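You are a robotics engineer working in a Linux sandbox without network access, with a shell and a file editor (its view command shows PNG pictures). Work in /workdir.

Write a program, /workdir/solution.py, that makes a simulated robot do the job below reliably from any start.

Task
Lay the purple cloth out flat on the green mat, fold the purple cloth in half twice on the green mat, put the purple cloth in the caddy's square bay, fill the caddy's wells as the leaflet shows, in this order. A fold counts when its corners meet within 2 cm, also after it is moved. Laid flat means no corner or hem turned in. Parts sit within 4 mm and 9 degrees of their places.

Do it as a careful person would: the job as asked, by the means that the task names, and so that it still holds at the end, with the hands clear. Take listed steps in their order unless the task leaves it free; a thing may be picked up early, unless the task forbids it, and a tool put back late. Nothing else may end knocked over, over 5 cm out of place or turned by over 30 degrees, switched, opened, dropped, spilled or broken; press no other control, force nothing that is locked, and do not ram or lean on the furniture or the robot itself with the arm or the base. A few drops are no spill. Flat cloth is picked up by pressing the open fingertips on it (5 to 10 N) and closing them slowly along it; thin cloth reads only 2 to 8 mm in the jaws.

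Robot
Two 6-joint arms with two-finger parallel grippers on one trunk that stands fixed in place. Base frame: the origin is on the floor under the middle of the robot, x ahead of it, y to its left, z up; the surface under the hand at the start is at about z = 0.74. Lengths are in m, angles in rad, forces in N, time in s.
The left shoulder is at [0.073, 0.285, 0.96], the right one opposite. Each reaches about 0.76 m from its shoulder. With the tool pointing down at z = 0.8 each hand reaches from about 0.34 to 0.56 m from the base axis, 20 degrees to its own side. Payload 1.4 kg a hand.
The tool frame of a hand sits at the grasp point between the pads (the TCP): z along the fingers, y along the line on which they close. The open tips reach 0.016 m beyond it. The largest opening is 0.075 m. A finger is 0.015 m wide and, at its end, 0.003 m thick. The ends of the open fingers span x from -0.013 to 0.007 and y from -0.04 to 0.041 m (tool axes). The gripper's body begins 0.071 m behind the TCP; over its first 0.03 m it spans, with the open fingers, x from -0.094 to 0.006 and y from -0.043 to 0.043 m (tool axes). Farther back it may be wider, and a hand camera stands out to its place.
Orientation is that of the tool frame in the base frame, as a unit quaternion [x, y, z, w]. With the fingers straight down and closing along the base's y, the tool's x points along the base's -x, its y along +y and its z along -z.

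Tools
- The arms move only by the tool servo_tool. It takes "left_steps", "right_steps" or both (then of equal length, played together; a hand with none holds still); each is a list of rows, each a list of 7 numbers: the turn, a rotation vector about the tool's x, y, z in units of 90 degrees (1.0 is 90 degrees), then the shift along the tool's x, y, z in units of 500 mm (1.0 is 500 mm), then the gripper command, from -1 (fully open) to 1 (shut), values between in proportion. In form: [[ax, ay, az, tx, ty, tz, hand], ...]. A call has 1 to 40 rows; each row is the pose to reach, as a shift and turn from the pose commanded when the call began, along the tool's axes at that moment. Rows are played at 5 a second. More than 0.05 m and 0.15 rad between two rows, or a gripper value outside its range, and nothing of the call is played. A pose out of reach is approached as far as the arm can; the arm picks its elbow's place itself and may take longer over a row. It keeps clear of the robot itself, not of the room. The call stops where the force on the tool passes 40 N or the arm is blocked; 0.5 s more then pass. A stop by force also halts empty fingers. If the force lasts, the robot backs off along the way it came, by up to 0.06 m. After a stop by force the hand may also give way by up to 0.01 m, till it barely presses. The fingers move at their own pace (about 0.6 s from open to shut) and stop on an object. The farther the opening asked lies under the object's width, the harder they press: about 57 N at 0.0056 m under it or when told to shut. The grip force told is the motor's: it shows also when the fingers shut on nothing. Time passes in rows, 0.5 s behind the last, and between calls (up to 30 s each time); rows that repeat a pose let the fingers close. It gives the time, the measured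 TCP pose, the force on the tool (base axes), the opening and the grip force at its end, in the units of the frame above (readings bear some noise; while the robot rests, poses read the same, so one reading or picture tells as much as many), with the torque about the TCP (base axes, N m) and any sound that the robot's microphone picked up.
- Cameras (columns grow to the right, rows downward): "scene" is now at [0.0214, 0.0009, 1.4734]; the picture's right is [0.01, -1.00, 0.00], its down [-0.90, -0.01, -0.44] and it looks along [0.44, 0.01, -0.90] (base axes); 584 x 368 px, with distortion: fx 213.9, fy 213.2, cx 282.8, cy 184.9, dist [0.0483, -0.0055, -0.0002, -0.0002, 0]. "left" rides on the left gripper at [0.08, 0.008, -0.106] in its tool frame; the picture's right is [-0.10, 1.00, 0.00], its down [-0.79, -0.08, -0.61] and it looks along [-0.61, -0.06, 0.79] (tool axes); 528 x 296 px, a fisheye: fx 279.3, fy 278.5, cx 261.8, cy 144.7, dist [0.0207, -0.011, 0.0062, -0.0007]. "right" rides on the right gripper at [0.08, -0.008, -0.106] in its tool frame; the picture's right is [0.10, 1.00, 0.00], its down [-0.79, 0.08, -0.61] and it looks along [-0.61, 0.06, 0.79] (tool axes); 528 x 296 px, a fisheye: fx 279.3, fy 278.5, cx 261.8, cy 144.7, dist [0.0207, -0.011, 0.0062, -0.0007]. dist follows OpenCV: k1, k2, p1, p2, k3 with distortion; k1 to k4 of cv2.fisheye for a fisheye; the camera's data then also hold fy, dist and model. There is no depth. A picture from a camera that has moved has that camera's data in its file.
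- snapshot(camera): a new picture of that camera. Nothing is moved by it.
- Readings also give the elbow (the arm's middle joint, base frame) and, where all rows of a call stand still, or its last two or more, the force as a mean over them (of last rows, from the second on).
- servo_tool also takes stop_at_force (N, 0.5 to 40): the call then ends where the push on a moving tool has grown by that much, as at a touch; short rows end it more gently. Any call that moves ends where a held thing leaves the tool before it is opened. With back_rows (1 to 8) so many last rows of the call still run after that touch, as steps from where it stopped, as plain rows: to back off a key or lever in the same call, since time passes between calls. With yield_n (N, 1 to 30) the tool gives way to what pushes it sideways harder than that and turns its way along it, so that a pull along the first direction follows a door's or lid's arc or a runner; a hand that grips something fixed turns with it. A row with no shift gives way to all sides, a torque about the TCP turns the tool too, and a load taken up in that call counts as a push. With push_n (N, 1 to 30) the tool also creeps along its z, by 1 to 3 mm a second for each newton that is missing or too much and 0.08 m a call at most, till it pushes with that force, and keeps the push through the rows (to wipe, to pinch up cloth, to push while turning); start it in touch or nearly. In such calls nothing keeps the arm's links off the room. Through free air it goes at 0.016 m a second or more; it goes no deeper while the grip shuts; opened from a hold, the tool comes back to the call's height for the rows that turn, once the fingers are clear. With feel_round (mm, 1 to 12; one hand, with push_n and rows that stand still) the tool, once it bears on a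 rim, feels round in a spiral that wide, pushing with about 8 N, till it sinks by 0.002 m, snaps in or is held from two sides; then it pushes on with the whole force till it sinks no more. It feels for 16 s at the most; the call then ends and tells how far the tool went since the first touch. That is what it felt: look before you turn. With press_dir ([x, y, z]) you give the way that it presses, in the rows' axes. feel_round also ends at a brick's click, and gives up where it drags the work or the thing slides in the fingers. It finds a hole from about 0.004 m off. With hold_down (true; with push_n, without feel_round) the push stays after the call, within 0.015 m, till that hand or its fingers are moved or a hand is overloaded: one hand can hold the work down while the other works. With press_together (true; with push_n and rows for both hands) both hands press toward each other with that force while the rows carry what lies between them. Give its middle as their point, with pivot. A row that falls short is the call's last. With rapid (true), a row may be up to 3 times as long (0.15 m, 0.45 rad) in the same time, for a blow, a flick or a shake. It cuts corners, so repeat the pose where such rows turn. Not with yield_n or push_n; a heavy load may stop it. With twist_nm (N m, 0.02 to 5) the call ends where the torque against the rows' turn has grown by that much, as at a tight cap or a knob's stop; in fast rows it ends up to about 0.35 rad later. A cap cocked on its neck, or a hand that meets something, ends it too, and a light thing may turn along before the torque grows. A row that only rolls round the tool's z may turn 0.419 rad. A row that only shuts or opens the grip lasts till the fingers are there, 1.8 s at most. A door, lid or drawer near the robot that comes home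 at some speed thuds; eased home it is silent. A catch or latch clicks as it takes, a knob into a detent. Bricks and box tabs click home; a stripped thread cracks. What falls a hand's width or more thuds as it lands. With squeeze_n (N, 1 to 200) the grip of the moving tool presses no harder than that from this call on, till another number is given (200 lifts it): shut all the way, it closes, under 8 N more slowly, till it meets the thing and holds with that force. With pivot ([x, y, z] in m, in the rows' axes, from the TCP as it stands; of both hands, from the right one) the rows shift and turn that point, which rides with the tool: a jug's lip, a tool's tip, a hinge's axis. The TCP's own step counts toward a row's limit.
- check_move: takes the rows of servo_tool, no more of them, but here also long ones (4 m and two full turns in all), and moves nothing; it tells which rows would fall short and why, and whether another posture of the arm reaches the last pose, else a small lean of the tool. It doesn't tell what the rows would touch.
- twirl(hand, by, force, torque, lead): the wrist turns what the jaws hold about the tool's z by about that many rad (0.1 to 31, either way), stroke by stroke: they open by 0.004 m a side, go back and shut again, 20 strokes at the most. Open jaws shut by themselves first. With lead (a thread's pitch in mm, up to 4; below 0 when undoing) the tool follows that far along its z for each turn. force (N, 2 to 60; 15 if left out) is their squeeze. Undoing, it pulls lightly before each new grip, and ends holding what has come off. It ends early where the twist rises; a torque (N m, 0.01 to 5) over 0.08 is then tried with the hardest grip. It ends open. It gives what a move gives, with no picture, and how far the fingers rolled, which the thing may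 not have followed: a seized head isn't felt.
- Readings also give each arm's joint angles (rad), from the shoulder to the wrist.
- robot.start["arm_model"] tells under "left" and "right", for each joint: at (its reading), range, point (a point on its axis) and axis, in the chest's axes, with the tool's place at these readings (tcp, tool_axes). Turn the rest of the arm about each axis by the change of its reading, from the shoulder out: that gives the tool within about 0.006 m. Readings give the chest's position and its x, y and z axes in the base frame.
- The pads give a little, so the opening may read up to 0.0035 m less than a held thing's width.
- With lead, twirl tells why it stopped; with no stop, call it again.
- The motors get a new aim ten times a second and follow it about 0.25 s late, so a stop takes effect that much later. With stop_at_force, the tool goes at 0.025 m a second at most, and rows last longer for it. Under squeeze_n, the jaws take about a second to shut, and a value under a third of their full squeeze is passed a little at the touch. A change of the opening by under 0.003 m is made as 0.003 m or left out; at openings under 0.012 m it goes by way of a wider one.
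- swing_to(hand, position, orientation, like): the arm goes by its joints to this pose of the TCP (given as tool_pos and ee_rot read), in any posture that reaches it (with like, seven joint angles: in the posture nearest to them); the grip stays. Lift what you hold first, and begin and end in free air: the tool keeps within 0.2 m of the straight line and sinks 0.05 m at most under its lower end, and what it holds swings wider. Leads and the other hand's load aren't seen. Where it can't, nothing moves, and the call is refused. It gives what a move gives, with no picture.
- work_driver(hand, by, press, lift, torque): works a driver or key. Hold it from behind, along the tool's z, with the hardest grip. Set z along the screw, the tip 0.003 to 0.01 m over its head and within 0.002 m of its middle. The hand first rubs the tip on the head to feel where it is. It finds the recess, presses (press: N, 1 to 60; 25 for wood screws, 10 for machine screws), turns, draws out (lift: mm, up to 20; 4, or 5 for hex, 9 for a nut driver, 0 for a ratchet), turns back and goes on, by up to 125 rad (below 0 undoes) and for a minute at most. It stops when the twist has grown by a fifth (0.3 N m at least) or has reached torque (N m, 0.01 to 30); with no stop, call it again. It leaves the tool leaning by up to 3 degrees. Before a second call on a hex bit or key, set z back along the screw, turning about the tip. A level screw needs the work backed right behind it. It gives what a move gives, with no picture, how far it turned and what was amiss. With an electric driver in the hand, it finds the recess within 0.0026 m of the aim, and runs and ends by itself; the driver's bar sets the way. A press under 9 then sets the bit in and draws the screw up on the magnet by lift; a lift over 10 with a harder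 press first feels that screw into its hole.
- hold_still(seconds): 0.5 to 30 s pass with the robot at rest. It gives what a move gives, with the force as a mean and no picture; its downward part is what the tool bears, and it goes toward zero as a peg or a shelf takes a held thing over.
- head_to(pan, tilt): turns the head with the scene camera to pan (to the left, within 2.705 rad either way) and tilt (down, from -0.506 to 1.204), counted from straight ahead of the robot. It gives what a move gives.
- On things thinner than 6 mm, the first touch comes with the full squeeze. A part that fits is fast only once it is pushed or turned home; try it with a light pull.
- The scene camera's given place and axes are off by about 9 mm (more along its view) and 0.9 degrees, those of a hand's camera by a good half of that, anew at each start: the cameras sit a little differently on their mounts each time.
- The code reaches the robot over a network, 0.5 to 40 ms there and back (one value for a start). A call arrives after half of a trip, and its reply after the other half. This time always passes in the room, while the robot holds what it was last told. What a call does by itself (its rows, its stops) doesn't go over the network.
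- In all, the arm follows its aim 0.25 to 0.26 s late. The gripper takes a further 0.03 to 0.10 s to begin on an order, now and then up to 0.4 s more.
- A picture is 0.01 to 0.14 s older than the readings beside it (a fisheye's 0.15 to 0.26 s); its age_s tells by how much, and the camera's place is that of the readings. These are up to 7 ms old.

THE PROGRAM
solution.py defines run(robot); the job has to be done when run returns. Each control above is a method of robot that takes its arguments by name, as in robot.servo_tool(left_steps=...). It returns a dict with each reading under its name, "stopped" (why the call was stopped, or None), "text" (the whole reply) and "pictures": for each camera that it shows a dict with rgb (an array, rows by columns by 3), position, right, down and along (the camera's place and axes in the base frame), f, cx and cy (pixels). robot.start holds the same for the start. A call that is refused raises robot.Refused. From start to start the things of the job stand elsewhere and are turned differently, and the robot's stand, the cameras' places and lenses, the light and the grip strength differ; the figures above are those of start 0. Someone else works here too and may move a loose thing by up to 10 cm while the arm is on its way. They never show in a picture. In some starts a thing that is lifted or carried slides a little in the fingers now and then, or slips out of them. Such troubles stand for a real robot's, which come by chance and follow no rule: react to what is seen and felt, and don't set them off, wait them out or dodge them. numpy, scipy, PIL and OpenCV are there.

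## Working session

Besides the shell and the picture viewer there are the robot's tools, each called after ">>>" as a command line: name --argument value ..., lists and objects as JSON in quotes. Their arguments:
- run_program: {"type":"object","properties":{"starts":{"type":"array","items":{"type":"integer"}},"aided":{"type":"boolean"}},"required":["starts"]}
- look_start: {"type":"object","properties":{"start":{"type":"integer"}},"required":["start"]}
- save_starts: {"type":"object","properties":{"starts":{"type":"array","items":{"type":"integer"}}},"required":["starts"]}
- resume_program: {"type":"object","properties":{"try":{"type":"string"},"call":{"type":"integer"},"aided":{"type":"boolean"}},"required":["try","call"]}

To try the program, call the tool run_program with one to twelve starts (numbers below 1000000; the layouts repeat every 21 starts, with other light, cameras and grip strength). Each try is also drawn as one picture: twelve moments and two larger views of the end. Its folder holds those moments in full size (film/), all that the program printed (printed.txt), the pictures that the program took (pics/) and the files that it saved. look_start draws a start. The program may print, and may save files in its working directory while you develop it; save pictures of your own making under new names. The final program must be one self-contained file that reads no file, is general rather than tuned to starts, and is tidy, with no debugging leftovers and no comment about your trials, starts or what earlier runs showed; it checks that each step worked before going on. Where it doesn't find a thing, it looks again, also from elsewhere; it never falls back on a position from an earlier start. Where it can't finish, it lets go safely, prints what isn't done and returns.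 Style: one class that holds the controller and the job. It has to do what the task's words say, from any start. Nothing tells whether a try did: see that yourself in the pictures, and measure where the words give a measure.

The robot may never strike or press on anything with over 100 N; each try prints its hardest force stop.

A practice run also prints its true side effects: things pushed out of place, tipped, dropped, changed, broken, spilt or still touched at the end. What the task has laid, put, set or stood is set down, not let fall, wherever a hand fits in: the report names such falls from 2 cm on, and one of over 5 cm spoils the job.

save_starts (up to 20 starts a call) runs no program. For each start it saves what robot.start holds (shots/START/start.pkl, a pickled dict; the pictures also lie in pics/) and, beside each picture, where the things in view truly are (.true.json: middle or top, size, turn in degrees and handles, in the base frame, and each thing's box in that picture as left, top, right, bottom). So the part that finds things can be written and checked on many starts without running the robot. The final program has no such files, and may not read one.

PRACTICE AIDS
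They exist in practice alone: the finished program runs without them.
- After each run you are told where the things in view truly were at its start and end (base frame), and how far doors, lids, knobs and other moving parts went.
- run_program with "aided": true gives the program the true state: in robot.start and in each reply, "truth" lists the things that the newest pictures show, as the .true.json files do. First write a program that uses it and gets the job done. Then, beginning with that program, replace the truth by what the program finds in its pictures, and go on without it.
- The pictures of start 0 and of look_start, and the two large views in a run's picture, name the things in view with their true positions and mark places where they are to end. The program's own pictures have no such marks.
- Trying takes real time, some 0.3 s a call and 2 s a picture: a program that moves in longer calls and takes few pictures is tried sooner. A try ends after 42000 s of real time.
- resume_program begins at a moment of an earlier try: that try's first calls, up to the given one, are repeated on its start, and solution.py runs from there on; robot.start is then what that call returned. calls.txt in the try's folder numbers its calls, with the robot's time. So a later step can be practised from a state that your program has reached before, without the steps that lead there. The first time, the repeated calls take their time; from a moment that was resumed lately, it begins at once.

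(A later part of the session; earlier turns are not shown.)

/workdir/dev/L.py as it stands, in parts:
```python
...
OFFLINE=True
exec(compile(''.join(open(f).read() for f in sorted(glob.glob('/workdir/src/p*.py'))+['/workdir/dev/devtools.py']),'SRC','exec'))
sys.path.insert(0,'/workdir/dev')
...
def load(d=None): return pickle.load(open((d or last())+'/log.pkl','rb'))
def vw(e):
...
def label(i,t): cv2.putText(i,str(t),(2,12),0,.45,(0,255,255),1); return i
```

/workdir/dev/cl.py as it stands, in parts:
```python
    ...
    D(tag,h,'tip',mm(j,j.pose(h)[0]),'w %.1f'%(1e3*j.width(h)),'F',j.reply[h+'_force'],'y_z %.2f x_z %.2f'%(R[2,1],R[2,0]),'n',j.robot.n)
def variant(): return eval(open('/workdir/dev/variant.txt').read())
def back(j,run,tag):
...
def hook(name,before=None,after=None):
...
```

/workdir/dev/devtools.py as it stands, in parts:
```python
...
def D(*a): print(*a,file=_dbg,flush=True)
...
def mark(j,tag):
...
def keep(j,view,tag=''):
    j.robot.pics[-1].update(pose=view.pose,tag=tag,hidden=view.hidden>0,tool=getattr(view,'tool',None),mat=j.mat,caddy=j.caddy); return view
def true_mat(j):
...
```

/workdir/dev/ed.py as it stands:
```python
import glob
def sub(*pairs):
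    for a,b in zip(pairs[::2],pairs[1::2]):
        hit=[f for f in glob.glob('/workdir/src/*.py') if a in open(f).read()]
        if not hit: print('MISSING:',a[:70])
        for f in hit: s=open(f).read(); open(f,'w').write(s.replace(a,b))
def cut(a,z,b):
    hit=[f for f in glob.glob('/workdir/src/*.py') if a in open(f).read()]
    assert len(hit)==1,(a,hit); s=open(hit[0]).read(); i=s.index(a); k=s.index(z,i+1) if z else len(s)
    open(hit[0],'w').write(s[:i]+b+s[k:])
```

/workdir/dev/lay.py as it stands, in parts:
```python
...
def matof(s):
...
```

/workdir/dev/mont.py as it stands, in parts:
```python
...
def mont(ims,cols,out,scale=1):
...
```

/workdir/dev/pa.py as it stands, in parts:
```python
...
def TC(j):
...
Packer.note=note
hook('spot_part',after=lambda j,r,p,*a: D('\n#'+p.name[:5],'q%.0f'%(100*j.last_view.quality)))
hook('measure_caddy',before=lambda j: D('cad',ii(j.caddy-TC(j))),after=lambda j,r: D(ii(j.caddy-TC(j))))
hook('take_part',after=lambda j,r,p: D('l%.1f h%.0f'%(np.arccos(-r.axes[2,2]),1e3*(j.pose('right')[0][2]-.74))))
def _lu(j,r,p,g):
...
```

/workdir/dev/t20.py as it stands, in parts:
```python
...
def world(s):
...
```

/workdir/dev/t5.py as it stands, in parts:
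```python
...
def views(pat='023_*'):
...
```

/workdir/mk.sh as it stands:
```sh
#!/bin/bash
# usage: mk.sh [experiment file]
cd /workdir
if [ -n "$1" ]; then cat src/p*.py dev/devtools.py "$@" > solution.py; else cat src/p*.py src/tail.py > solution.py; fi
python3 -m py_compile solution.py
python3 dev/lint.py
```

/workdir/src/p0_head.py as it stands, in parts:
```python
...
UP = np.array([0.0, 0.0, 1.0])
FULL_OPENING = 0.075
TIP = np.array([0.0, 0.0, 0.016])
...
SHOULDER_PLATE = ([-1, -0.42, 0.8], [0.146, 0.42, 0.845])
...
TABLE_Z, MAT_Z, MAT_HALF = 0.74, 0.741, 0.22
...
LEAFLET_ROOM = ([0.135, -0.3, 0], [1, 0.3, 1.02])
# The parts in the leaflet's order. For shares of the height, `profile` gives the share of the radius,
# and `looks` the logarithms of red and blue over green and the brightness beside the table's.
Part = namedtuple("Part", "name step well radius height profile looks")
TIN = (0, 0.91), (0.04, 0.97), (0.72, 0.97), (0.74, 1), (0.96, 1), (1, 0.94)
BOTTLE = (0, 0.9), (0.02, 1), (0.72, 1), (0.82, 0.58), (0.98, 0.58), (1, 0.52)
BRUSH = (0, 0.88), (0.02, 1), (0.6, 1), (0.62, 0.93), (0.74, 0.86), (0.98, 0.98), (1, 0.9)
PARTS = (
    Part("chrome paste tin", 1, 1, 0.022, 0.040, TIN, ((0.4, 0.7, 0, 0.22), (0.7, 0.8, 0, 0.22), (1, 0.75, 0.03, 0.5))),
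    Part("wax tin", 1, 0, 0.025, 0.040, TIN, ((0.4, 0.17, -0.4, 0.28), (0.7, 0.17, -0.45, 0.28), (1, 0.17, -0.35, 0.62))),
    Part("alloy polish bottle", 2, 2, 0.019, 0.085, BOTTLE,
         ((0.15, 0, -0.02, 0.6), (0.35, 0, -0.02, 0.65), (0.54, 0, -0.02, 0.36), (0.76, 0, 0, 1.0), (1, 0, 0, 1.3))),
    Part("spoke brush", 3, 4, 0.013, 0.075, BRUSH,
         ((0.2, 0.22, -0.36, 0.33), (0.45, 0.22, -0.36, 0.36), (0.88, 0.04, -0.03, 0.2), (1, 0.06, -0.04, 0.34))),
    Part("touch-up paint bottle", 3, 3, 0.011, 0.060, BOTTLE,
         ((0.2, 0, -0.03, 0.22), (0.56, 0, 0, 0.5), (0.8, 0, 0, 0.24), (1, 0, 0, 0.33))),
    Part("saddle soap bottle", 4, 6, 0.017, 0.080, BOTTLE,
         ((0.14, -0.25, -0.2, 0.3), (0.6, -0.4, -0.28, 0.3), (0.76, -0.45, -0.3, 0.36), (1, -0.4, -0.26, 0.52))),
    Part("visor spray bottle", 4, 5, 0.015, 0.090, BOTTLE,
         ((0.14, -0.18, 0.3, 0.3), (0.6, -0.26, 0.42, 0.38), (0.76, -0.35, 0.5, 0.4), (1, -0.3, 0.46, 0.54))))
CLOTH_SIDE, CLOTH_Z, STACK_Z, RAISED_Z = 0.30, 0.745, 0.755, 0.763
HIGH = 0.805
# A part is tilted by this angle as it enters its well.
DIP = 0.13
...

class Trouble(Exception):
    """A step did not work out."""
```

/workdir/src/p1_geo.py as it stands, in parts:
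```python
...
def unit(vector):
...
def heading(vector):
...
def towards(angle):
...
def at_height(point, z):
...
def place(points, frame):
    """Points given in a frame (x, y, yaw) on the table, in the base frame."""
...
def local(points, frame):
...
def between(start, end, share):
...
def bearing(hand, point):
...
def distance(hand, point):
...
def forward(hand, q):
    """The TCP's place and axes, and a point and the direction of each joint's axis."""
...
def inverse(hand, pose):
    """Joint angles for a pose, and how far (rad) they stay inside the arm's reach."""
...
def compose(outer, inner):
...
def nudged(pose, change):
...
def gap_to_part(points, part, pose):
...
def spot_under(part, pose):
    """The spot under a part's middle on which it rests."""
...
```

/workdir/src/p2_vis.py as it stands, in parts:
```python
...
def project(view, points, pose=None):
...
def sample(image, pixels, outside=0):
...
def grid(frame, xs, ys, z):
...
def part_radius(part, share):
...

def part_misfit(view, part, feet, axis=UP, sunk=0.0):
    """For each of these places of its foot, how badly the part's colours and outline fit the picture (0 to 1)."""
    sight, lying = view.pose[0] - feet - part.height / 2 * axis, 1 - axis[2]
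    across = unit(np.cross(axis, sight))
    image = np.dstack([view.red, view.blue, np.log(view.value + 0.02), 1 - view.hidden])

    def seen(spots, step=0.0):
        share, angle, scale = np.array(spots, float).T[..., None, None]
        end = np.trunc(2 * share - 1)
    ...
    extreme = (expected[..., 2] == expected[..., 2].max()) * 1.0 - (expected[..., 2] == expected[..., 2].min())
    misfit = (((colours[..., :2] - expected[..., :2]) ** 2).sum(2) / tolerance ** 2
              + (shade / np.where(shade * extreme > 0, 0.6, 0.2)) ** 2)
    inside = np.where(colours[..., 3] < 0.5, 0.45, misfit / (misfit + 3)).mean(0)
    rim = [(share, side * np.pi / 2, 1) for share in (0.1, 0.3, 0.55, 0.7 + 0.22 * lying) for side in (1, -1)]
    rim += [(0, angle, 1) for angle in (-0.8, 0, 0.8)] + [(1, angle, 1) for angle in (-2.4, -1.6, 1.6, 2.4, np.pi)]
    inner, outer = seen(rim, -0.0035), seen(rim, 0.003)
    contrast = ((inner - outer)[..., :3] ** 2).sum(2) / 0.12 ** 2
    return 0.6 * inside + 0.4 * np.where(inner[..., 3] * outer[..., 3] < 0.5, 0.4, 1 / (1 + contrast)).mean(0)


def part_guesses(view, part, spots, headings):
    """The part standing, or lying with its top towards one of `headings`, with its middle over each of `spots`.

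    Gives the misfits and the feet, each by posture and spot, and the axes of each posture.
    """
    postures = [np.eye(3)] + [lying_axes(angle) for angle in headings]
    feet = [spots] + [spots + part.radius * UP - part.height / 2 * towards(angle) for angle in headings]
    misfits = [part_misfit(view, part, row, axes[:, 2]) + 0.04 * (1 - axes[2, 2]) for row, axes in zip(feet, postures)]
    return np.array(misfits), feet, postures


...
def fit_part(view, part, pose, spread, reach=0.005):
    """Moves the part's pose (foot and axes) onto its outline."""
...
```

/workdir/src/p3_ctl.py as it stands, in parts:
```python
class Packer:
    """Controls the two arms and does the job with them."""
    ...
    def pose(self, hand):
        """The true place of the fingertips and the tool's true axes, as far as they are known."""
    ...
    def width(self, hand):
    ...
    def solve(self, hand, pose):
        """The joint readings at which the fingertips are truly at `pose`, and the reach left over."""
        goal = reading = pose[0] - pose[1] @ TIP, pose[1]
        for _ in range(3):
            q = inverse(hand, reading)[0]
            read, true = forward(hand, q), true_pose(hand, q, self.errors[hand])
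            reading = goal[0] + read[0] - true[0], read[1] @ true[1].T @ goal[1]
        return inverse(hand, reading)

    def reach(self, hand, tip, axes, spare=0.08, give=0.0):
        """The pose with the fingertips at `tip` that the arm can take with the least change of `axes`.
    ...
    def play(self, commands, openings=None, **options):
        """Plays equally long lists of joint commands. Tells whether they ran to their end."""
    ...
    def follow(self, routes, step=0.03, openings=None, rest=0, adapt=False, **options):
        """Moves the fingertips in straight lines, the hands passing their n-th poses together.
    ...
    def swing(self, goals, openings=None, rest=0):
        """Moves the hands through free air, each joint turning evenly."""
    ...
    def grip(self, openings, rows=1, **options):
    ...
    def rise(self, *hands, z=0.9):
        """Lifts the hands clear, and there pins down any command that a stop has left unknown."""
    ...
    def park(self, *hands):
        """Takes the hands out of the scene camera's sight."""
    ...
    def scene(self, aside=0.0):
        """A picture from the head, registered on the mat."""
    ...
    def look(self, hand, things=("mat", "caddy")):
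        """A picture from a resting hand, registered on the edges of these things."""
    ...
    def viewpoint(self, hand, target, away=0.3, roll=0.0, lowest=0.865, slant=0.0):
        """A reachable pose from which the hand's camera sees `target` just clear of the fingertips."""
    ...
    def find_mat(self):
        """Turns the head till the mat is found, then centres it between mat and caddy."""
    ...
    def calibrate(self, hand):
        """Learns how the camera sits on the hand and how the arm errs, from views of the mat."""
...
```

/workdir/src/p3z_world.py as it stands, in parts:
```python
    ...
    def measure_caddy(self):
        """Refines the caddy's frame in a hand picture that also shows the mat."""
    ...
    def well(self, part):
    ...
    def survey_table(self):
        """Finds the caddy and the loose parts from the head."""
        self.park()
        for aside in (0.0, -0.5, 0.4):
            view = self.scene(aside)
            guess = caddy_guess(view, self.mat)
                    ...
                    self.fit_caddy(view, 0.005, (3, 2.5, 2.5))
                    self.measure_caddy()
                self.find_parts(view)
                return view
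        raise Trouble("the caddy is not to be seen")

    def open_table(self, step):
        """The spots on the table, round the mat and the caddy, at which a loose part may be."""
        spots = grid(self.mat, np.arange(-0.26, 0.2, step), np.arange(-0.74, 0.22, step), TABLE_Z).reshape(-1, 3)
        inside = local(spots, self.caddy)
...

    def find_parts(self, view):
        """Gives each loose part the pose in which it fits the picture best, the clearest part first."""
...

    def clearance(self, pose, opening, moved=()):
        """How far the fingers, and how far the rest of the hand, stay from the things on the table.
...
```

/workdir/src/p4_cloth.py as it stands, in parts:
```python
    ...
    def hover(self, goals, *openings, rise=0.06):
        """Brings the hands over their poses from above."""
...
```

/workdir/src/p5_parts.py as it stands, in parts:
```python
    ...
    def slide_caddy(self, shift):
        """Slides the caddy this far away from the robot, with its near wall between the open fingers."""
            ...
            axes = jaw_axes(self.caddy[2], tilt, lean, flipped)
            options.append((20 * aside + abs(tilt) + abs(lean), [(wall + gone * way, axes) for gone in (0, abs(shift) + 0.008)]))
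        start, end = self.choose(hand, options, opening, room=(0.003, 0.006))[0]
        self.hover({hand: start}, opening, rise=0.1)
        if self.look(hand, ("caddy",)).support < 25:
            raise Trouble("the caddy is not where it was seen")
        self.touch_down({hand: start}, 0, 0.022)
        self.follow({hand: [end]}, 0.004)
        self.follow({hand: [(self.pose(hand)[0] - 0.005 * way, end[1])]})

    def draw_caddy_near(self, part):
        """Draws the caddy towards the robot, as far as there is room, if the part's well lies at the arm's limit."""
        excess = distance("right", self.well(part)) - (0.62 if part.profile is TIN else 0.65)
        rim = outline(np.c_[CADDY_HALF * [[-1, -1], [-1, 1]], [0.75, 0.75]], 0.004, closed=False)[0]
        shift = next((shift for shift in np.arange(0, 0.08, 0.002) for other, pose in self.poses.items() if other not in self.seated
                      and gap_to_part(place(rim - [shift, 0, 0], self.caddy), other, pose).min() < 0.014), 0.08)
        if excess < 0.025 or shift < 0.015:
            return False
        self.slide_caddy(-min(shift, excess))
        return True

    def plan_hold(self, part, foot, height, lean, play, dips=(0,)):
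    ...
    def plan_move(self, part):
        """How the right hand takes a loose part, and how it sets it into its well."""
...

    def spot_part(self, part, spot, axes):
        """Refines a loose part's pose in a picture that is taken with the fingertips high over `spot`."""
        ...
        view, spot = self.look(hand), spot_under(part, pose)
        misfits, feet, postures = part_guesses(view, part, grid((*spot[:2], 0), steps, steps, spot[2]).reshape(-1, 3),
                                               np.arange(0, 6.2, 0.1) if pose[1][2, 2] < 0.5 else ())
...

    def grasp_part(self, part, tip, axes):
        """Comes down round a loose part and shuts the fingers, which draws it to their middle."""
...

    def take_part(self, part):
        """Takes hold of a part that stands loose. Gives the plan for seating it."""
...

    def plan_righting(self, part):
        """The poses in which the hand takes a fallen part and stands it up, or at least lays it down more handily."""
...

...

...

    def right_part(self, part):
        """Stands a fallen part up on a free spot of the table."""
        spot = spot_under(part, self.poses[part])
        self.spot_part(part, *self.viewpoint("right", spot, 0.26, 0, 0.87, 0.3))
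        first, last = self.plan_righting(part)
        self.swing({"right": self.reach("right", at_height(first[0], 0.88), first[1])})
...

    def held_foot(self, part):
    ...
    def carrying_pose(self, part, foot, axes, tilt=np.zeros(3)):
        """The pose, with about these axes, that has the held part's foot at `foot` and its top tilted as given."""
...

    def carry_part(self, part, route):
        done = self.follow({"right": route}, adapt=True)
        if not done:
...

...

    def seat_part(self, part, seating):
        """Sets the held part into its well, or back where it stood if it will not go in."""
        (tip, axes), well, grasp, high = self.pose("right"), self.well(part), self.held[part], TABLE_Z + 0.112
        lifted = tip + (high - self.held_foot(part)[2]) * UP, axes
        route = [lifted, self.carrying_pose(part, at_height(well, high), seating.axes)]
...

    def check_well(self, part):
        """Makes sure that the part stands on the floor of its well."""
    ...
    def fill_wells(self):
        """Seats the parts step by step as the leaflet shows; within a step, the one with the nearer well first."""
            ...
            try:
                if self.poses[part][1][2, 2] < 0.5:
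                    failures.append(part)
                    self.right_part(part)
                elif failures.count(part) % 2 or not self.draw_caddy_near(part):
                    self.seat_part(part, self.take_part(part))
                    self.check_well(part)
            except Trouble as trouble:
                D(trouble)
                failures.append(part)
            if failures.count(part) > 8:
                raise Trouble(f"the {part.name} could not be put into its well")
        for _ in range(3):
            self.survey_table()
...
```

View /workdir/view/a.png

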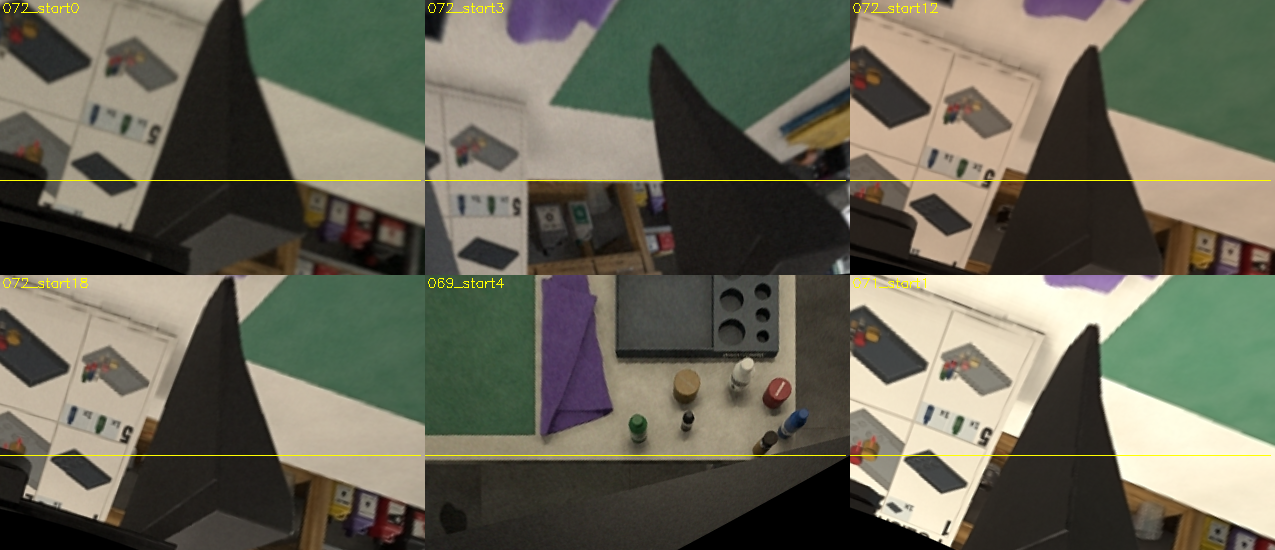

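```bash
cd /workdir && cat > /tmp/e.py <<'E'
import sys; sys.path.insert(0,'/workdir/dev')
from ed import *
sub('def part_guesses(view, part, spots, headings):','def part_guesses(views, part, spots, headings):',
'''    misfits = [part_misfit(view, part, row, axes[:, 2]) + 0.04 * (1 - axes[2, 2]) for row, axes in zip(feet, postures)]
''','''    misfits = [np.mean([part_misfit(view, part, row, axes[:, 2]) for view in views], 0) + 0.02 * (1 - axes[2, 2])
               for row, axes in zip(feet, postures)]
''','def find_parts(self, view):','def find_parts(self, views):','part_guesses(view, part, spots,','part_guesses(views, part, spots,','self.find_parts(view)','self.find_parts([view])',
'part_guesses(view, part, grid','part_guesses([view], part, grid','np.arange(-0.26, 0.2, step)','np.arange(-0.274, 0.2, step)')
s=open('/workdir/dev/devtools.py').read()
s=s.replace("    j.robot.pics[-1].update(pose=view.pose,","    [e for e in j.robot.pics if e['pic']['rgb'] is view.rgb][0].update(pose=view.pose,")
open('/workdir/dev/devtools.py','w').write(s)
E
python3 /tmp/e.py; cd dev; cat > t35.py <<'E'
from t20 import *
from multiprocessing import Pool
def sets():
    for s in(0,12,18,3):
        L=load('/workdir/runs/072_start%d'%s)
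        for k in(3,5):
            E=[e for e in L if e.get('tag','')=='XF%d'%k]; T={t['name']:t for e in E for t in e['truth']}
            yield s,k,E,{p:(place(local(T[p.name]['centre'],matof(s)),E[0]['mat']),T[p.name]['tilt']) for p in PARTS if p.name in T}
def f(a):
    s,k,E,T=a; o=[]
    for V in([vw(E[0])],[vw(e) for e in E]):
        j=Packer(Fake); j.mat=E[0]['mat']; j.caddy=E[0]['caddy']; t=time.time(); o.append('\n  %d views:'%len(V))
        for p,(c,tilt) in T.items():
            S=j.open_table(.004); S=S[np.linalg.norm(S-c,axis=1)<.12]; m,F,R=part_guesses(V,p,S,np.arange(0,6.2,.35)); a,b=np.unravel_index(m.argmin(),m.shape)
            good=(np.linalg.norm((S-c)[:,:2],axis=1)<.013)[None]&((np.arange(len(m))>0)==(tilt>45))[:,None]
            o.append('%s%s %.0f/%.0f%s'%(p.name[:3],'L' if tilt>45 else '',100*m[good].min() if good.any() else -1,100*m[~good].min(),'' if good[a,b] else '!!'))
        o.append('%.0fs'%(time.time()-t))
    return s,k,*o
if __name__=='__main__':
    for r in Pool(2).map(f,list(sets())): print(*r)
E
OMP_NUM_THREADS=1 python3 t35.py
```

```text
0 3 
  1 views: chr 18/29 wax 22/31 all 22/32 spoL 19/31 tou 23/31 sadL 34/34 vis 22/32 1s 
  3 views: chr 18/32 wax 36/40 all 19/38 spoL 21/27 tou 28/37 sadL 41/40!! vis 36/40 3s
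0 5 
  1 views: chr 18/29 wax 22/31 all 22/32 spoL 19/31 tou 23/32 sadL 33/30!! visL 33/34 1s 
  3 views: chr 18/32 wax 36/40 all 19/37 spoL 21/27 tou 31/37 sadL 41/40!! visL 41/41 4s
12 3 
  1 views: chr 20/17!! wax 17/21 all 22/36 spoL 17/37 tou 44/26!! sadL 29/26!! vis 16/25 1s 
  3 views: chr 22/23 wax 16/21 all 36/41 spoL 32/39 tou 45/36!! sadL 36/37 vis 33/40 3s
12 5 
  1 views: chr 13/30 wax 18/21 all 22/35 spoL 17/37 tou 43/26!! sadL 28/26!! visL 30/29!! 1s 
  3 views: chr 30/38 wax 16/20 all 36/42 spoL 32/39 tou 45/38!! sadL 36/37 visL 40/40!! 3s
18 3 
  1 views: chr 16/34 wax 17/31 all 36/43 spo 18/26 touL 36/42 sadL 36/27!! vis 15/25 1s 
  3 views: chr 34/40 wax 16/30 all 39/47 spo 20/31 touL 40/43 sadL 41/38!! vis 14/34 4s
18 5 
  1 views: chr 16/34 wax 17/32 all 37/43 spoL 21/28 touL 35/43 sadL 35/27!! vis 15/26 1s 
  3 views: chr 34/40 wax 16/30 all 38/46 spoL 23/32 touL 39/43 sadL 41/38!! vis 18/35 4s
3 3 
  1 views: chrL 14/21 wax 20/31 all 24/29 spo 20/35 tou 26/30 sad 25/26 visL -1/33!! 1s 
  3 views: chrL 25/29 wax 16/24 all 36/38 spo 28/42 tou 24/36 sad 22/37 visL -1/40!! 3s
3 5 
  1 views: chrL 13/21 wax 16/29 allL 32/26!! spoL 17/28 tou 27/31 sad 24/26 visL -1/39!! 1s 
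  3 views: chrL 23/20!! wax 16/24 allL 38/37!! spoL 27/32 tou 24/36 sad 22/37 visL -1/40!! 3s
```

```bash
cd /workdir/dev && cat > t36.py <<'E'
from t20 import *
rows={p:[] for p in PARTS}; prof={p:[] for p in PARTS}
for d in sorted(glob.glob('/workdir/runs/07[12]*')+glob.glob('/workdir/runs/06[89]*')):
    s=int(d.split('start')[1])%21; tm=world(s).mat; done=set()
    for e in load(d):
        if e['cam']=='right' and ('spot_part' in e.get('tag','') or 'take_part' in e.get('tag','')):
            v=vw(e)
            for t in e['truth']:
                p=next((p for p in PARTS if p.name==t['name']),None)
                if p and p not in done and t['tilt']<3 and t['foot_top_z'][0]<.743:
                    f=at_height(place(local(t['centre'],tm),e['mat']),.74); u=project(v,f+p.height/2*UP)
                    if abs(u[0]-264)<40 and np.linalg.norm(f-v.pose[0])<.33:
                        done.add(p); f=fit_part(v,p,(f,np.eye(3)),[.003]*2+[1e-4]*4)[0]; a=heading(v.pose[0]-f); sh=np.linspace(.99,.01,50)
                        G=f+sh[:,None,None]*p.height*UP+part_radius(p,sh)[:,None,None]*np.array([towards(a+x) for x in np.linspace(-1,1,24)])
                        px=project(v,G); rows[p].append(cv2.resize(bgr(sample(v.rgb,px)),None,fx=3,fy=3)); prof[p].append(np.median(sample(np.dstack([v.red,v.blue,v.value]),px),1))
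ims=[np.hstack((r+[r[0]*0]*14)[:10]) for r in rows.values()]
cv2.imwrite('/workdir/view/a.png',(255*(np.hstack([np.vstack(ims[:4]),np.vstack(ims[4:]+[ims[0]*0])])/255)**.7).astype(np.uint8))
for p in PARTS[2:]: m=np.median(prof[p],0)[::-1][1::2]; print(p.name[:5],*(100*m[:,2]).round().astype(int),'|',*(100*m[[1,7,14,22],:2]).round().astype(int))
E
python3 t36.py
```

```text
alloy 42 42 44 46 50 52 55 57 60 62 61 35 25 26 43 67 69 68 78 67 62 64 64 65 82 | [ 0 -2] [ 0 -1] [ 0 -2] [ 0 -1]
spoke 34 26 27 28 29 29 31 31 33 33 33 33 33 34 32 42 52 51 30 16 14 14 14 15 19 | [ 13 -22] [ 19 -32] [ 18 -28] [ 6 -4]
touch 27 19 15 16 17 20 23 29 29 30 35 55 63 70 71 68 51 25 15 15 12 12 12 12 18 | [ 1 -1] [ 0 -2] [ 0 -2] [1 0]
saddl 23 16 17 18 19 28 47 44 46 41 25 25 25 26 26 26 26 23 27 24 19 19 19 20 30 | [-24 -21] [ 0 -3] [-37 -26] [-58 -40]
visor 25 24 24 25 27 41 54 54 49 34 29 29 31 29 29 30 28 25 26 23 22 22 25 23 29 | [-9 19] [-1  0] [-22  35] [-46  52]
```

View /workdir/view/a.png

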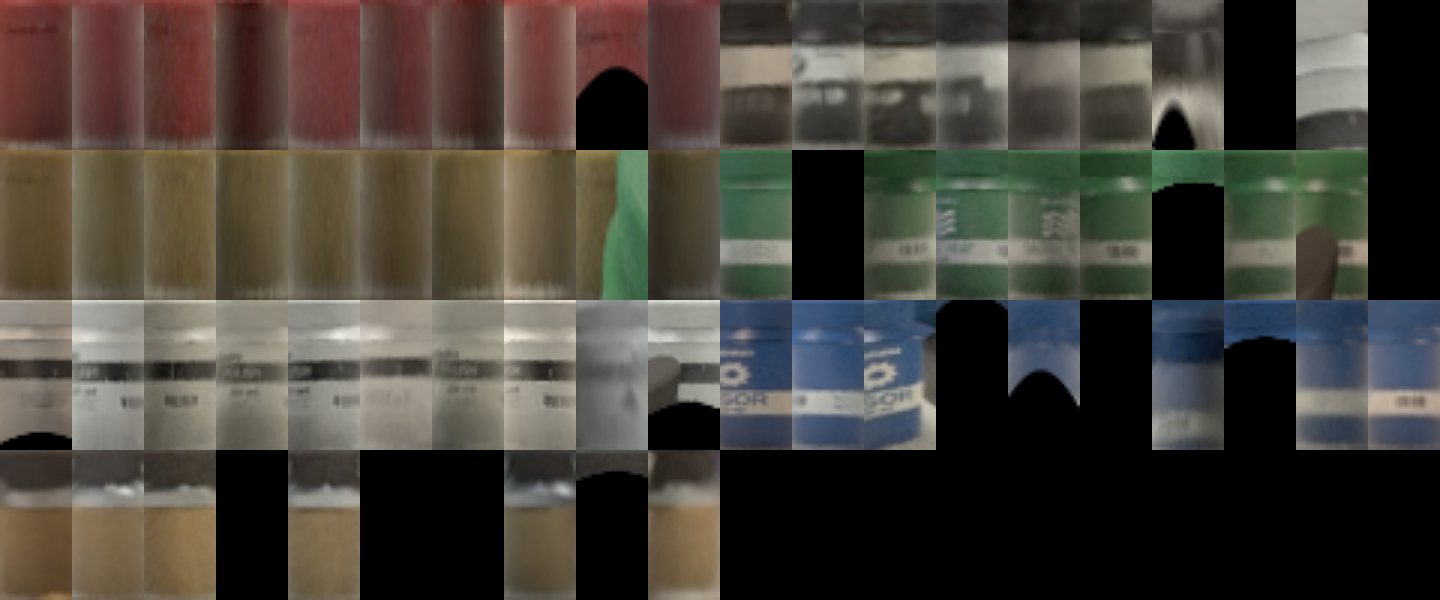

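```bash
cd /workdir && cat > /tmp/e.py <<'E'
import sys; sys.path.insert(0,'/workdir/dev')
from ed import *
cut('    Part("alloy polish','CLOTH_SIDE, CLOTH_Z','''    Part("alloy polish bottle", 2, 2, 0.019, 0.085, BOTTLE,
         ((0.12, 0, -0.02, 0.55), (0.36, 0, -0.02, 0.67), (0.53, 0, -0.02, 0.34), (0.68, 0, 0, 0.75), (0.9, 0, 0, 0.85), (1, 0, 0, 1.3))),
    Part("spoke brush", 3, 4, 0.013, 0.075, BRUSH,
         ((0.15, 0.22, -0.36, 0.33), (0.48, 0.22, -0.36, 0.36), (0.88, 0.04, -0.03, 0.2), (1, 0.06, -0.04, 0.34))),
    Part("touch-up paint bottle", 3, 3, 0.011, 0.060, BOTTLE,
         ((0.15, 0, -0.03, 0.22), (0.56, 0, 0, 0.55), (0.85, 0, 0, 0.2), (1, 0, 0, 0.33))),
    Part("saddle soap bottle", 4, 6, 0.017, 0.080, BOTTLE,
         ((0.12, -0.3, -0.22, 0.27), (0.32, -0.05, -0.05, 0.5), (0.52, -0.4, -0.28, 0.3), (0.68, -0.4, -0.28, 0.32),
          (0.9, -0.48, -0.32, 0.3), (1, -0.4, -0.26, 0.52))),
    Part("visor spray bottle", 4, 5, 0.015, 0.090, BOTTLE,
         ((0.12, -0.22, 0.33, 0.3), (0.32, -0.03, 0.05, 0.55), (0.52, -0.28, 0.42, 0.36), (0.68, -0.3, 0.44, 0.37),
          (0.9, -0.4, 0.52, 0.33), (1, -0.3, 0.46, 0.54))))
''')
sub('''    return 0.6 * inside + 0.4 * np.where(inner[..., 3] * outer[..., 3] < 0.5, 0.4, 1 / (1 + contrast)).mean(0)
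''','''    beyond = seen(rim, 0.008)
    clutter = ((beyond - outer)[..., :3] ** 2 @ [1, 1, WV]) / WC ** 2
    edge = np.where(inner[..., 3] * outer[..., 3] < 0.5, 0.4, 1 / (1 + contrast))
    ground = np.where(beyond[..., 3] * outer[..., 3] < 0.5, 0.5, clutter / (1 + clutter))
    return (1 - WG) * (0.6 * inside + 0.4 * edge.mean(0)) + WG * ground.mean(0)
''')
E
python3 /tmp/e.py; cd dev; cat > t37.py <<'E'
from t20 import *
import L
from multiprocessing import Pool
C=[]
for d in sorted(glob.glob('/workdir/runs/072*'))+['/workdir/runs/071_start8','/workdir/runs/069_start4']:
    s=int(d.split('start')[1])%21; tm=world(s).mat; seen=set()
    for e in load(d):
        if 'pose' in e and e['caddy'] is not None and (e['cam']=='scene')==(e['pose'][0][2]>1.3):
            v=None
            for t in e['truth']:
                p=next((p for p in PARTS if p.name==t['name']),None)
                if p and (t['tilt']>80 and t['centre'][2]<.743+p.radius or t['tilt']<3 and t['foot_top_z'][0]<.743 and p.height>.05):
                    c=place(local(t['centre'],tm),e['mat']); v=v or vw(e); u=project(v,c+np.array([[0,0,0],[.04,0,0],[-.04,0,0],[0,.04,0],[0,-.04,0]])); key=(p.name,e['cam'],*np.round(c,2),*(np.round(v.pose[0],1) if t['tilt']>80 else ()))
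                    if sample(v.hidden,u,1).max()==0 and local(c,e['mat'])[1]<-.36 and (e['cam']=='scene' or np.linalg.norm(c-v.pose[0])<.4) and key not in seen: seen.add(key); C.append((d[-7:],e['cam'][0],v,p,c,t['tilt']>45))
def f(a):
    i,W=a; L.WG,L.WC,L.WV=W; d,cam,v,p,c,ly=C[i]; st=np.arange(-.048,.05,.004)
    S=grid((*c[:2],0),st,st,.74).reshape(-1,3); m,F,R=part_guesses([v],p,S,np.arange(0,6.2,.3))
    good=(np.linalg.norm((S-c)[:,:2],axis=1)<.011)[None]&((np.arange(len(m))>0)==ly)[:,None]
    return m[good].min(),m[~good].min()
if __name__=='__main__':
  P=Pool(2)
  for W in eval(sys.argv[1]):
    R=np.array(P.map(f,[(i,W) for i in range(len(C))])); o=[]
    for cam in 'sr':
        for ly in(0,1):
            k=[i for i,c in enumerate(C) if c[1]==cam and c[5]==ly]; mg=R[k,1]-R[k,0]; o.append('%s%d n%d q%.2f max%.2f marg %.3f bad %s'%(cam,ly,len(k),R[k,0].mean(),R[k,0].max(),mg.mean(),''.join(C[i][3].name[:2]+' ' for i,m in zip(k,mg) if m<0)))
    print(W,*o,sep='\n   ')
E
OMP_NUM_THREADS=1 python3 t37.py '[(0,.1,.1),(.3,.1,.1),(.3,.1,.3)]'
```

```text
(0, 0.1, 0.1)
   s0 n29 q0.22 max0.37 marg 0.104 bad al 
   s1 n14 q0.25 max0.34 marg 0.043 bad al al 
   r0 n32 q0.22 max0.38 marg 0.090 bad al 
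   r1 n15 q0.23 max0.32 marg 0.035 bad sp ch ch al 
(0.3, 0.1, 0.1)
   s0 n29 q0.22 max0.29 marg 0.083 bad al al 
   s1 n14 q0.26 max0.34 marg 0.030 bad ch al al 
   r0 n32 q0.21 max0.36 marg 0.091 bad al al 
   r1 n15 q0.28 max0.35 marg 0.019 bad sp ch ch al 
(0.3, 0.1, 0.3)
   s0 n29 q0.25 max0.31 marg 0.081 bad al 
   s1 n14 q0.29 max0.36 marg 0.029 bad ch al 
   r0 n32 q0.24 max0.38 marg 0.091 bad al al 
   r1 n15 q0.30 max0.38 marg 0.015 bad sp ch ch al 
```

```bash
cd /workdir && cat > /tmp/e.py <<'E'
import sys; sys.path.insert(0,'/workdir/dev')
from ed import *
cut('    beyond = seen(rim, 0.008)','def part_guesses','''    return 0.6 * inside + 0.4 * np.where(inner[..., 3] * outer[..., 3] < 0.5, 0.4, 1 / (1 + contrast)).mean(0)


''')
E
python3 /tmp/e.py; cd dev; cat > t38.py <<'E'
from t37 import *
ims=[]
for d,cam,v,p,c,ly in C:
    if not(ly and p.name[:2] in('al',) or cam=='r' and ly or p.name[:2]=='al'): continue
    st=np.arange(-.048,.05,.004); S=grid((*c[:2],0),st,st,.74).reshape(-1,3); m,F,R=part_guesses([v],p,S,np.arange(0,6.2,.3))
    good=(np.linalg.norm((S-c)[:,:2],axis=1)<.011)[None]&((np.arange(len(m))>0)==ly)[:,None]
    if m[good].min()<m[~good].min()-.01 and not(ly and p.name[:2]=='al'): continue
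    u=project(v,c); k=100/(.075*v.focal[0]/np.linalg.norm(c-v.pose[0])); im=cv2.warpAffine(bgr(v.rgb),np.array([[k,0,100-k*u[0]],[0,k,100-k*u[1]]]),(200,200),flags=cv2.INTER_CUBIC)
    for g,col in((good,(0,255,0)),(~good,(0,0,255))):
        a,b=np.unravel_index(np.where(g,m,9).argmin(),m.shape); P=(project(v,F[a][b]+np.outer([0,1],R[a][:,2]*p.height))-u)*k+100; cv2.arrowedLine(im,*[tuple(int(x) for x in q) for q in P],col,1)
    ims.append(label(im,'%s %s %s %.0f/%.0f%s'%(d[-3:],cam,'L' if ly else 'U',100*m[good].min(),100*m[~good].min(),'L' if a else 'U')))
mont(ims,7,'/workdir/view/a.png',1)
E
python3 t38.py
```

```text
(no output)
```

View /workdir/view/a.png

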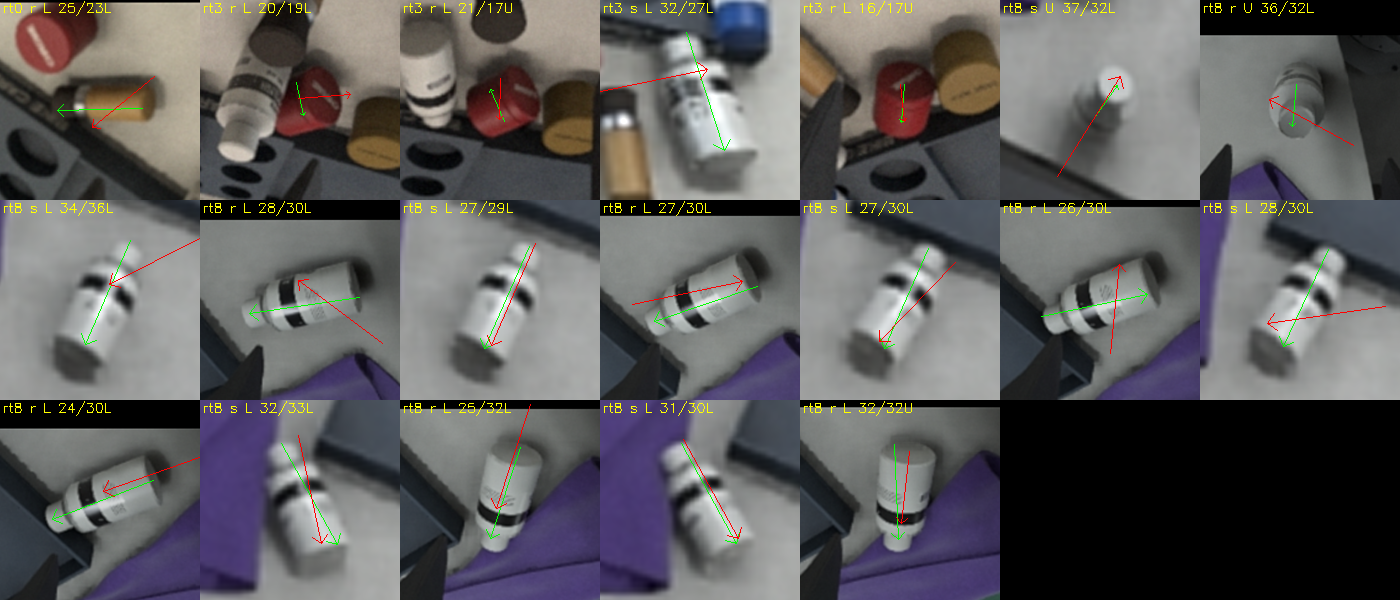

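```bash
cd /workdir && cat > /tmp/e.py <<'E'
import sys; sys.path.insert(0,'/workdir/dev')
from ed import *
cut('def part_misfit','def part_guesses','''def edge_field(view, blur):
    """For each pixel, the doubled direction of the edge through it, as long as that edge is clear (0 to 1)."""
    image = np.sqrt(view.colour)
    x, y = (cv2.Sobel(image, cv2.CV_32F, *order, scale=1 / 8) for order in ((1, 0), (0, 1)))
    field = cv2.GaussianBlur(np.dstack([(y * y - x * x).sum(2), -2 * (x * y).sum(2), (x * x + y * y).sum(2)]), (0, 0), blur)
    return field[..., :2] / (field[..., 2:] + WC ** 2)


def part_misfit(view, part, feet, axis=UP, sunk=0.0):
    """For each of these places of its foot, how badly the part's colours and outline fit the picture (0 to 1)."""
    sight, lying = view.pose[0] - feet - part.height / 2 * axis, 1 - axis[2]
    across = unit(np.cross(axis, sight))
    front = np.cross(across, axis)

    def pixels(share, angle, scale=1.0):
        facing = np.where((share == 0) | (share == 1), np.sign(sight @ axis)[:, None], 1)
        spoke = np.cos(angle) * facing * front + np.sin(angle) * across
        return project(view, feet + share * part.height * axis + scale * part_radius(part, share) * spoke)

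    def seen(image, spots, share):
        values = sample(np.dstack([image, 1 - view.hidden]), spots)
        return values[..., :-1], (values[..., -1] > 0.5) & (share[..., 0] * part.height >= sunk)

    looks = np.repeat(part.looks[:-1] if lying > 0.5 else part.looks, 4, 0)[:, None]
    share, angle = looks[..., :1], np.resize([-0.9, -0.3, 0.3, 0.9], (len(looks), 1, 1))
    colours, visible = seen(np.dstack([view.red, view.blue, np.log(view.value + 0.02)]),
                            pixels(share, angle * np.where(share == 1, 2.6, 1), np.where(share == 1, 0.55, 1)), share)
    tint, level = looks[..., 1:3], looks[..., 3]
    shade = colours[..., 2] - np.log(level)
    shade -= np.clip(np.median(shade, 0), -0.7 + 0.4 * lying, 0.1 + 0.5 * lying)
    extreme = (level == level.max()) * 1.0 - (level == level.min())
    misfit = (((colours[..., :2] - tint) ** 2).sum(2) / (0.05 + 0.33 * np.linalg.norm(tint, axis=2)) ** 2
              + (shade / np.where(shade * extreme > 0, WX, 0.2)) ** 2)
    inside = np.where(visible, misfit / (misfit + 3), 0.45).mean(0)

    rim = [(share, side * np.pi / 2, 0.002, 0) for share in (0.07, 0.2, 0.35, 0.5, 0.65, 0.77, 0.9) for side in (1, -1)]
    rim += [(end, np.pi * end + angle, 0, 0.01) for end in (0, 1) for angle in (-1.0, -0.5, 0, 0.5, 1.0)]
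    rim += [(share, angle, 0, 0.01) for share in BANDS.get(part.name[:2], ()) for angle in (-0.7, 0, 0.7)]
    share, angle, up, round_ = np.array(rim).T[..., None, None]
    spots = pixels(share, angle)
    x, y = np.moveaxis(unit(pixels(share + up, angle + round_) - spots), -1, 0)
    field, visible = seen(edge_field(view, WB * view.focal[0] / np.linalg.norm(sight, axis=1).mean()), spots, share)
    return WG * inside + (1 - WG) * np.where(visible, 1 - field[..., 0] * (x * x - y * y) - field[..., 1] * 2 * x * y, 0.8).mean(0)


''')
sub('class Trouble','BANDS = {"al": (0.46, 0.6), "sp": (0.61, 0.74), "to": (0.44, 0.7), "sa": (0.24, 0.41), "vi": (0.24, 0.4)}\nWG, WC, WB, WX = 0.5, 0.006, 0.0012, 1.5\n\n\nclass Trouble')
s=open('/workdir/dev/t37.py').read().replace("L.WG,L.WC,L.WV=W","L.WG,L.WC,L.WB,L.WX=W[:4]; L.BANDS=B0 if W[4] else {}").replace("C=[]","C=[]; B0=L.BANDS"); open('/workdir/dev/t37.py','w').write(s)
E
python3 /tmp/e.py; cd dev; OMP_NUM_THREADS=1 python3 t37.py '[(.5,.006,.0015,1.5,0),(.5,.006,.0015,1.5,1),(.5,.012,.0015,1.5,1),(.5,.012,.0008,1.5,1)]'
```

```text
(0.5, 0.006, 0.0015, 1.5, 0)
   s0 n29 q0.33 max0.48 marg 0.116 bad al al al 
   s1 n14 q0.37 max0.50 marg 0.031 bad al al al 
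   r0 n32 q0.30 max0.55 marg 0.167 bad 
   r1 n15 q0.35 max0.46 marg 0.064 bad ch al 
(0.5, 0.006, 0.0015, 1.5, 1)
   s0 n29 q0.35 max0.55 marg 0.138 bad al 
   s1 n14 q0.38 max0.50 marg 0.065 bad al al al 
   r0 n32 q0.30 max0.53 marg 0.202 bad 
   r1 n15 q0.36 max0.44 marg 0.091 bad ch 
(0.5, 0.012, 0.0015, 1.5, 1)
   s0 n29 q0.35 max0.56 marg 0.146 bad al 
   s1 n14 q0.38 max0.51 marg 0.066 bad al al al 
   r0 n32 q0.30 max0.53 marg 0.205 bad 
   r1 n15 q0.37 max0.46 marg 0.091 bad ch 
(0.5, 0.012, 0.0008, 1.5, 1)
   s0 n29 q0.35 max0.55 marg 0.145 bad al 
   s1 n14 q0.38 max0.50 marg 0.069 bad al al al 
   r0 n32 q0.29 max0.51 marg 0.225 bad 
   r1 n15 q0.37 max0.47 marg 0.100 bad ch 
```

```bash
cd /workdir && cat > /tmp/e.py <<'E'
import sys; sys.path.insert(0,'/workdir/dev')
from ed import *
cut('BANDS = {','class Trouble','')
sub('WC ** 2','0.012 ** 2','WX, 0.2','1.5, 0.2','WB * view','0.0008 * view','BANDS.get(part.name[:2], ())','part.band',
'    return WG * inside + (1 - WG) * np.where(visible, 1 - field[..., 0] * (x * x - y * y) - field[..., 1] * 2 * x * y, 0.8).mean(0)',
'    return (inside + np.where(visible, 1 - field[..., 0] * (x * x - y * y) - field[..., 1] * 2 * x * y, 0.8).mean(0)) / 2',
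'height profile looks")','height profile band looks")','0.040, TIN, (','0.040, TIN, (), (','0.085, BOTTLE,','0.085, BOTTLE, (0.46, 0.6),','0.075, BRUSH,','0.075, BRUSH, (0.61, 0.74),',
'0.060, BOTTLE,','0.060, BOTTLE, (0.44, 0.7),','0.080, BOTTLE,','0.080, BOTTLE, (0.24, 0.41),','0.090, BOTTLE,','0.090, BOTTLE, (0.24, 0.4),',
'''For shares of the height, `profile` gives the share of the radius,
# and `looks` the logarithms of red and blue over green and the brightness beside the table's.''','''For shares of the height, `profile` gives the share of the radius, `band` the
# edges of a label, and `looks` the logarithms of red and blue over green and the brightness beside the table's.''')
cut('    def spot_part','    def grasp_part','''    def spot_part(self, part, views, within, headings, limit):
        """Looks for a loose part round its last place, and refines its pose. Tells whether it was found."""
        pose = self.poses[part]
        for half, step in ((within, 0.004), (0.004, 0.001)):
            spot, steps = spot_under(part, pose), np.arange(-half, half + step / 2, step)
            misfits, feet, postures = part_guesses(views, part, grid((*spot[:2], 0), steps, steps, spot[2]).reshape(-1, 3), headings)
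            posture, best = np.unravel_index(misfits.argmin(), misfits.shape)
            pose = feet[posture][best], postures[posture]
            headings = heading(pose[1][:, 2]) + np.arange(-0.2, 0.21, 0.05) if posture else ()
        D("\\n#" + part.name[:5], "q%.0f" % (100 * misfits.min()) + "L" * bool(posture))
        if misfits.min() < limit:
            self.poses[part] = pose if posture else fit_part(views[-1], part, pose, [0.002] * 2 + [1e-4] * 4, 0.003)
        return misfits.min() < limit

    def inspect_part(self, part):
        """Looks at a loose part as the hand will come to it and, unless it plainly stands there, from above."""
        hand, (eye, lens), spot, views = "right", self.mount["right"], spot_under(part, self.poses[part]), []
        self.rise(hand, z=0.875)
        if self.stands(part):
            with suppress(Trouble):
                axes = self.plan_move(part)[0].axes
                ray, offset = axes @ lens @ [0, -0.4, 1], axes @ (eye - TIP)
                tip = spot + ray * (0.865 + offset[2] - spot[2]) / ray[2] - offset
                tip[0] += max(SHOULDER_PLATE[1][0] + 0.02 - tip[0] - offset[0], 0) * (tip[1] + offset[1] > SHOULDER_PLATE[0][1])
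                self.swing({hand: self.reach(hand, tip, axes)}, {hand: FULL_OPENING})
                views.append(self.look(hand))
                if self.spot_part(part, views, 0.016, (), 0.4):
                    return
        self.swing({hand: self.viewpoint(hand, spot, 0.27, 0.8 * np.sign(self.mat[2] - bearing(hand, spot)), 0.875, 0.25)},
                   {hand: FULL_OPENING})
        if not self.spot_part(part, views + [self.look(hand)], 0.056, np.arange(0, 6.2, 0.3), 0.56):
            self.ruled_out.append((part, spot))
            raise Trouble(f"the {part.name} is not where it was seen")

    def stands(self, part):
        return self.poses[part][1][2, 2] > 0.5

''')
cut('    def take_part','    def plan_righting','')
sub('''        spot = spot_under(part, self.poses[part])
        self.spot_part(part, *self.viewpoint("right", spot, 0.26, 0, 0.87, 0.3))
''','',
'''    def seat_part(self, part, seating):
        """Sets the held part into its well, or back where it stood if it will not go in."""
''','''    def seat_part(self, part):
        """Sets a standing part into its well, or back where it stood if it will not go in."""
        taking, seating = self.plan_move(part)
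        self.grasp_part(part, taking.tip, taking.axes)
''','''self.held[part], TABLE_Z + 0.112
''','''self.held[part], self.carrying_height(part, seating.axes)
''','''    def carry_part(self, part, route):
        done = self.follow({"right": route}, adapt=True)''','''    def carrying_height(self, part, axes):
        """How high the held part's foot has to be for it and the hand to pass over all that is on the way to its well."""
        start, end = self.pose("right"), self.carrying_pose(part, at_height(self.well(part), self.held_foot(part)[2]), axes)
        for lift in np.arange(0.045, 0.12, 0.01):
            gaps = []
            for share in np.linspace(0, 1, 20):
                pose = nudged(between(start, end, share), np.r_[lift * UP, 0, 0, 0])
                foot, posture = compose(pose, self.held[part])
                gaps += self.clearance(pose, self.width("right"), {part: (foot - UP, posture)})
                gaps += [gap_to_part(foot + part.radius * np.array([towards(angle) for angle in range(19)]), other, there).min()
                         for other, there in self.poses.items() if other is not part]
            if min(gaps) > 0.014:
                break
        return self.held_foot(part)[2] + lift

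    def carry_part(self, part, route):
        done = self.follow({"right": route}, 0.015, adapt=True)''',
'''                if self.poses[part][1][2, 2] < 0.5:
                    failures.append(part)
                    self.right_part(part)
                elif failures.count(part) % 2 or not self.draw_caddy_near(part):
                    self.seat_part(part, self.take_part(part))
                    self.check_well(part)
''','''                self.draw_caddy_near(part)
                self.inspect_part(part)
                if self.stands(part):
                    self.seat_part(part)
                    self.check_well(part)
                else:
                    self.right_part(part)
                    failures.append(part)
''',
'''        if excess < 0.025 or shift < 0.015:
            return False
        self.slide_caddy(-min(shift, excess))
        return True
''','''        if excess > 0.025 and shift > 0.01:
            self.slide_caddy(-min(shift, excess))
''',
'''        self.follow({hand: [end]}, 0.004)
        self.follow({hand: [(self.pose(hand)[0] - 0.005 * way, end[1])]})
''','''        self.follow({hand: [end]}, 0.004)
        for _ in range(4):
            point, axes, _ = forward(hand, self.command[hand])
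            miss = end[0] - self.pose(hand)[0]
            if miss @ way < 0.004 or np.linalg.norm(self.reply[hand + "_force"]) > 25:
                break
            self.play({hand: [inverse(hand, (point + share * miss, axes))[0] for share in (0.25, 0.5, 0.75, 1)]})
        self.follow({hand: [(self.pose(hand)[0] - 0.005 * way, end[1])]})
        self.caddy = None
        self.survey_table()
''','''[(wall + gone * way, axes) for gone in (0, abs(shift) + 0.008)]))
        start, end = ''','''[(wall + gone * way, axes) for gone in (0, abs(shift) + 0.007, abs(shift) + 0.025)]))
        start, end, _ = ''',
'''        self.hover({hand: start}, opening, rise=0.1)
        if self.look(hand, ("caddy",)).support < 25:
            raise Trouble("the caddy is not where it was seen")
''','''        self.measure_caddy()
        self.hover({hand: start}, opening, rise=0.1)
        self.look(hand)
''','''        for _ in range(3):
            self.survey_table()
            shift''','''        for _ in range(3):
            shift''')
s=open('/workdir/dev/pa.py').read()
s='\n'.join(l for l in s.split('\n') if "hook('spot_part'" not in l).replace("hook('take_part',after=lambda j,r,p: D('l%.1f h%.0f'%(np.arccos(-r.axes[2,2]),","hook('carrying_height',after=lambda j,r,*a: D('H%.0f'%(1e3*(r-.74))))\nhook('grasp_part',after=lambda j,r,p,t,a: D('l%.1f h%.0f'%(np.arccos(-a[2,2]),")
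open('/workdir/dev/pa.py','w').write(s)
E
python3 /tmp/e.py; cat > dev/e40.py <<'E'
def experiment(j):
    j.park(); j.find_mat(); true_mat(j); TC(j); j.calibrate('right'); j.survey_table(); mark(j,'cal')
    if distance('right',j.well(PARTS[5]))<.65:
        drops=set(PARTS[2:])
        def sp(j,p,s):
            if p in drops:
                drops.remove(p); tip,axes=j.pose('right'); f=j.held_foot(p); j.follow({'right':[(tip+.03*UP,axes),j.carrying_pose(p,f+.025*UP,axes,.5*unit(j.well(p)-f+np.random.normal(0,.1,3)*[1,1,0]))]},.015,adapt=True); j.grip({'right':j.width('right')+.02}); j.held={}; j.ruled_out.append((p,tip)); raise Trouble('DROP')
        hook('carrying_height',before=sp)
    j.fill_wells(); j.park(); j.scene()
E
./mk.sh dev/cl.py dev/pa.py dev/e40.py; cd dev; cat > t39.py <<'E'
from t20 import *
from multiprocessing import Pool
def f(d):
    s=int(d.split('start')[1])%21; tm=world(s).mat; E=[e for e in load(d) if e['cam']=='scene' and 'pose' in e]
    if not E: return ''
    e=E[0]; j=Packer(Fake); j.mat=e['mat']; j.caddy=np.r_[place([.03,-.54,0],j.mat)[:2],j.mat[2]]; j.find_parts([vw(e)]); W=world(s)
    return ''.join(' %s:%s%.0f'%(d[-11:],p.name[:4],1e3*x) for p in W.poses if (x:=np.linalg.norm(place(local(W.poses[p][0],tm),j.mat)-j.poses[p][0]))>.012) or '.'
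t=time.time(); print(*Pool(2).map(f,sorted(glob.glob('/workdir/runs/0[5-6]*_start*'))[-130::2]),sep='',end=' '); print(time.time()-t)
E
OMP_NUM_THREADS=1 python3 t39.py
```

```text
............ 061_start29:allo34.. 064_start29:allo34.......... 21.005449056625366
```

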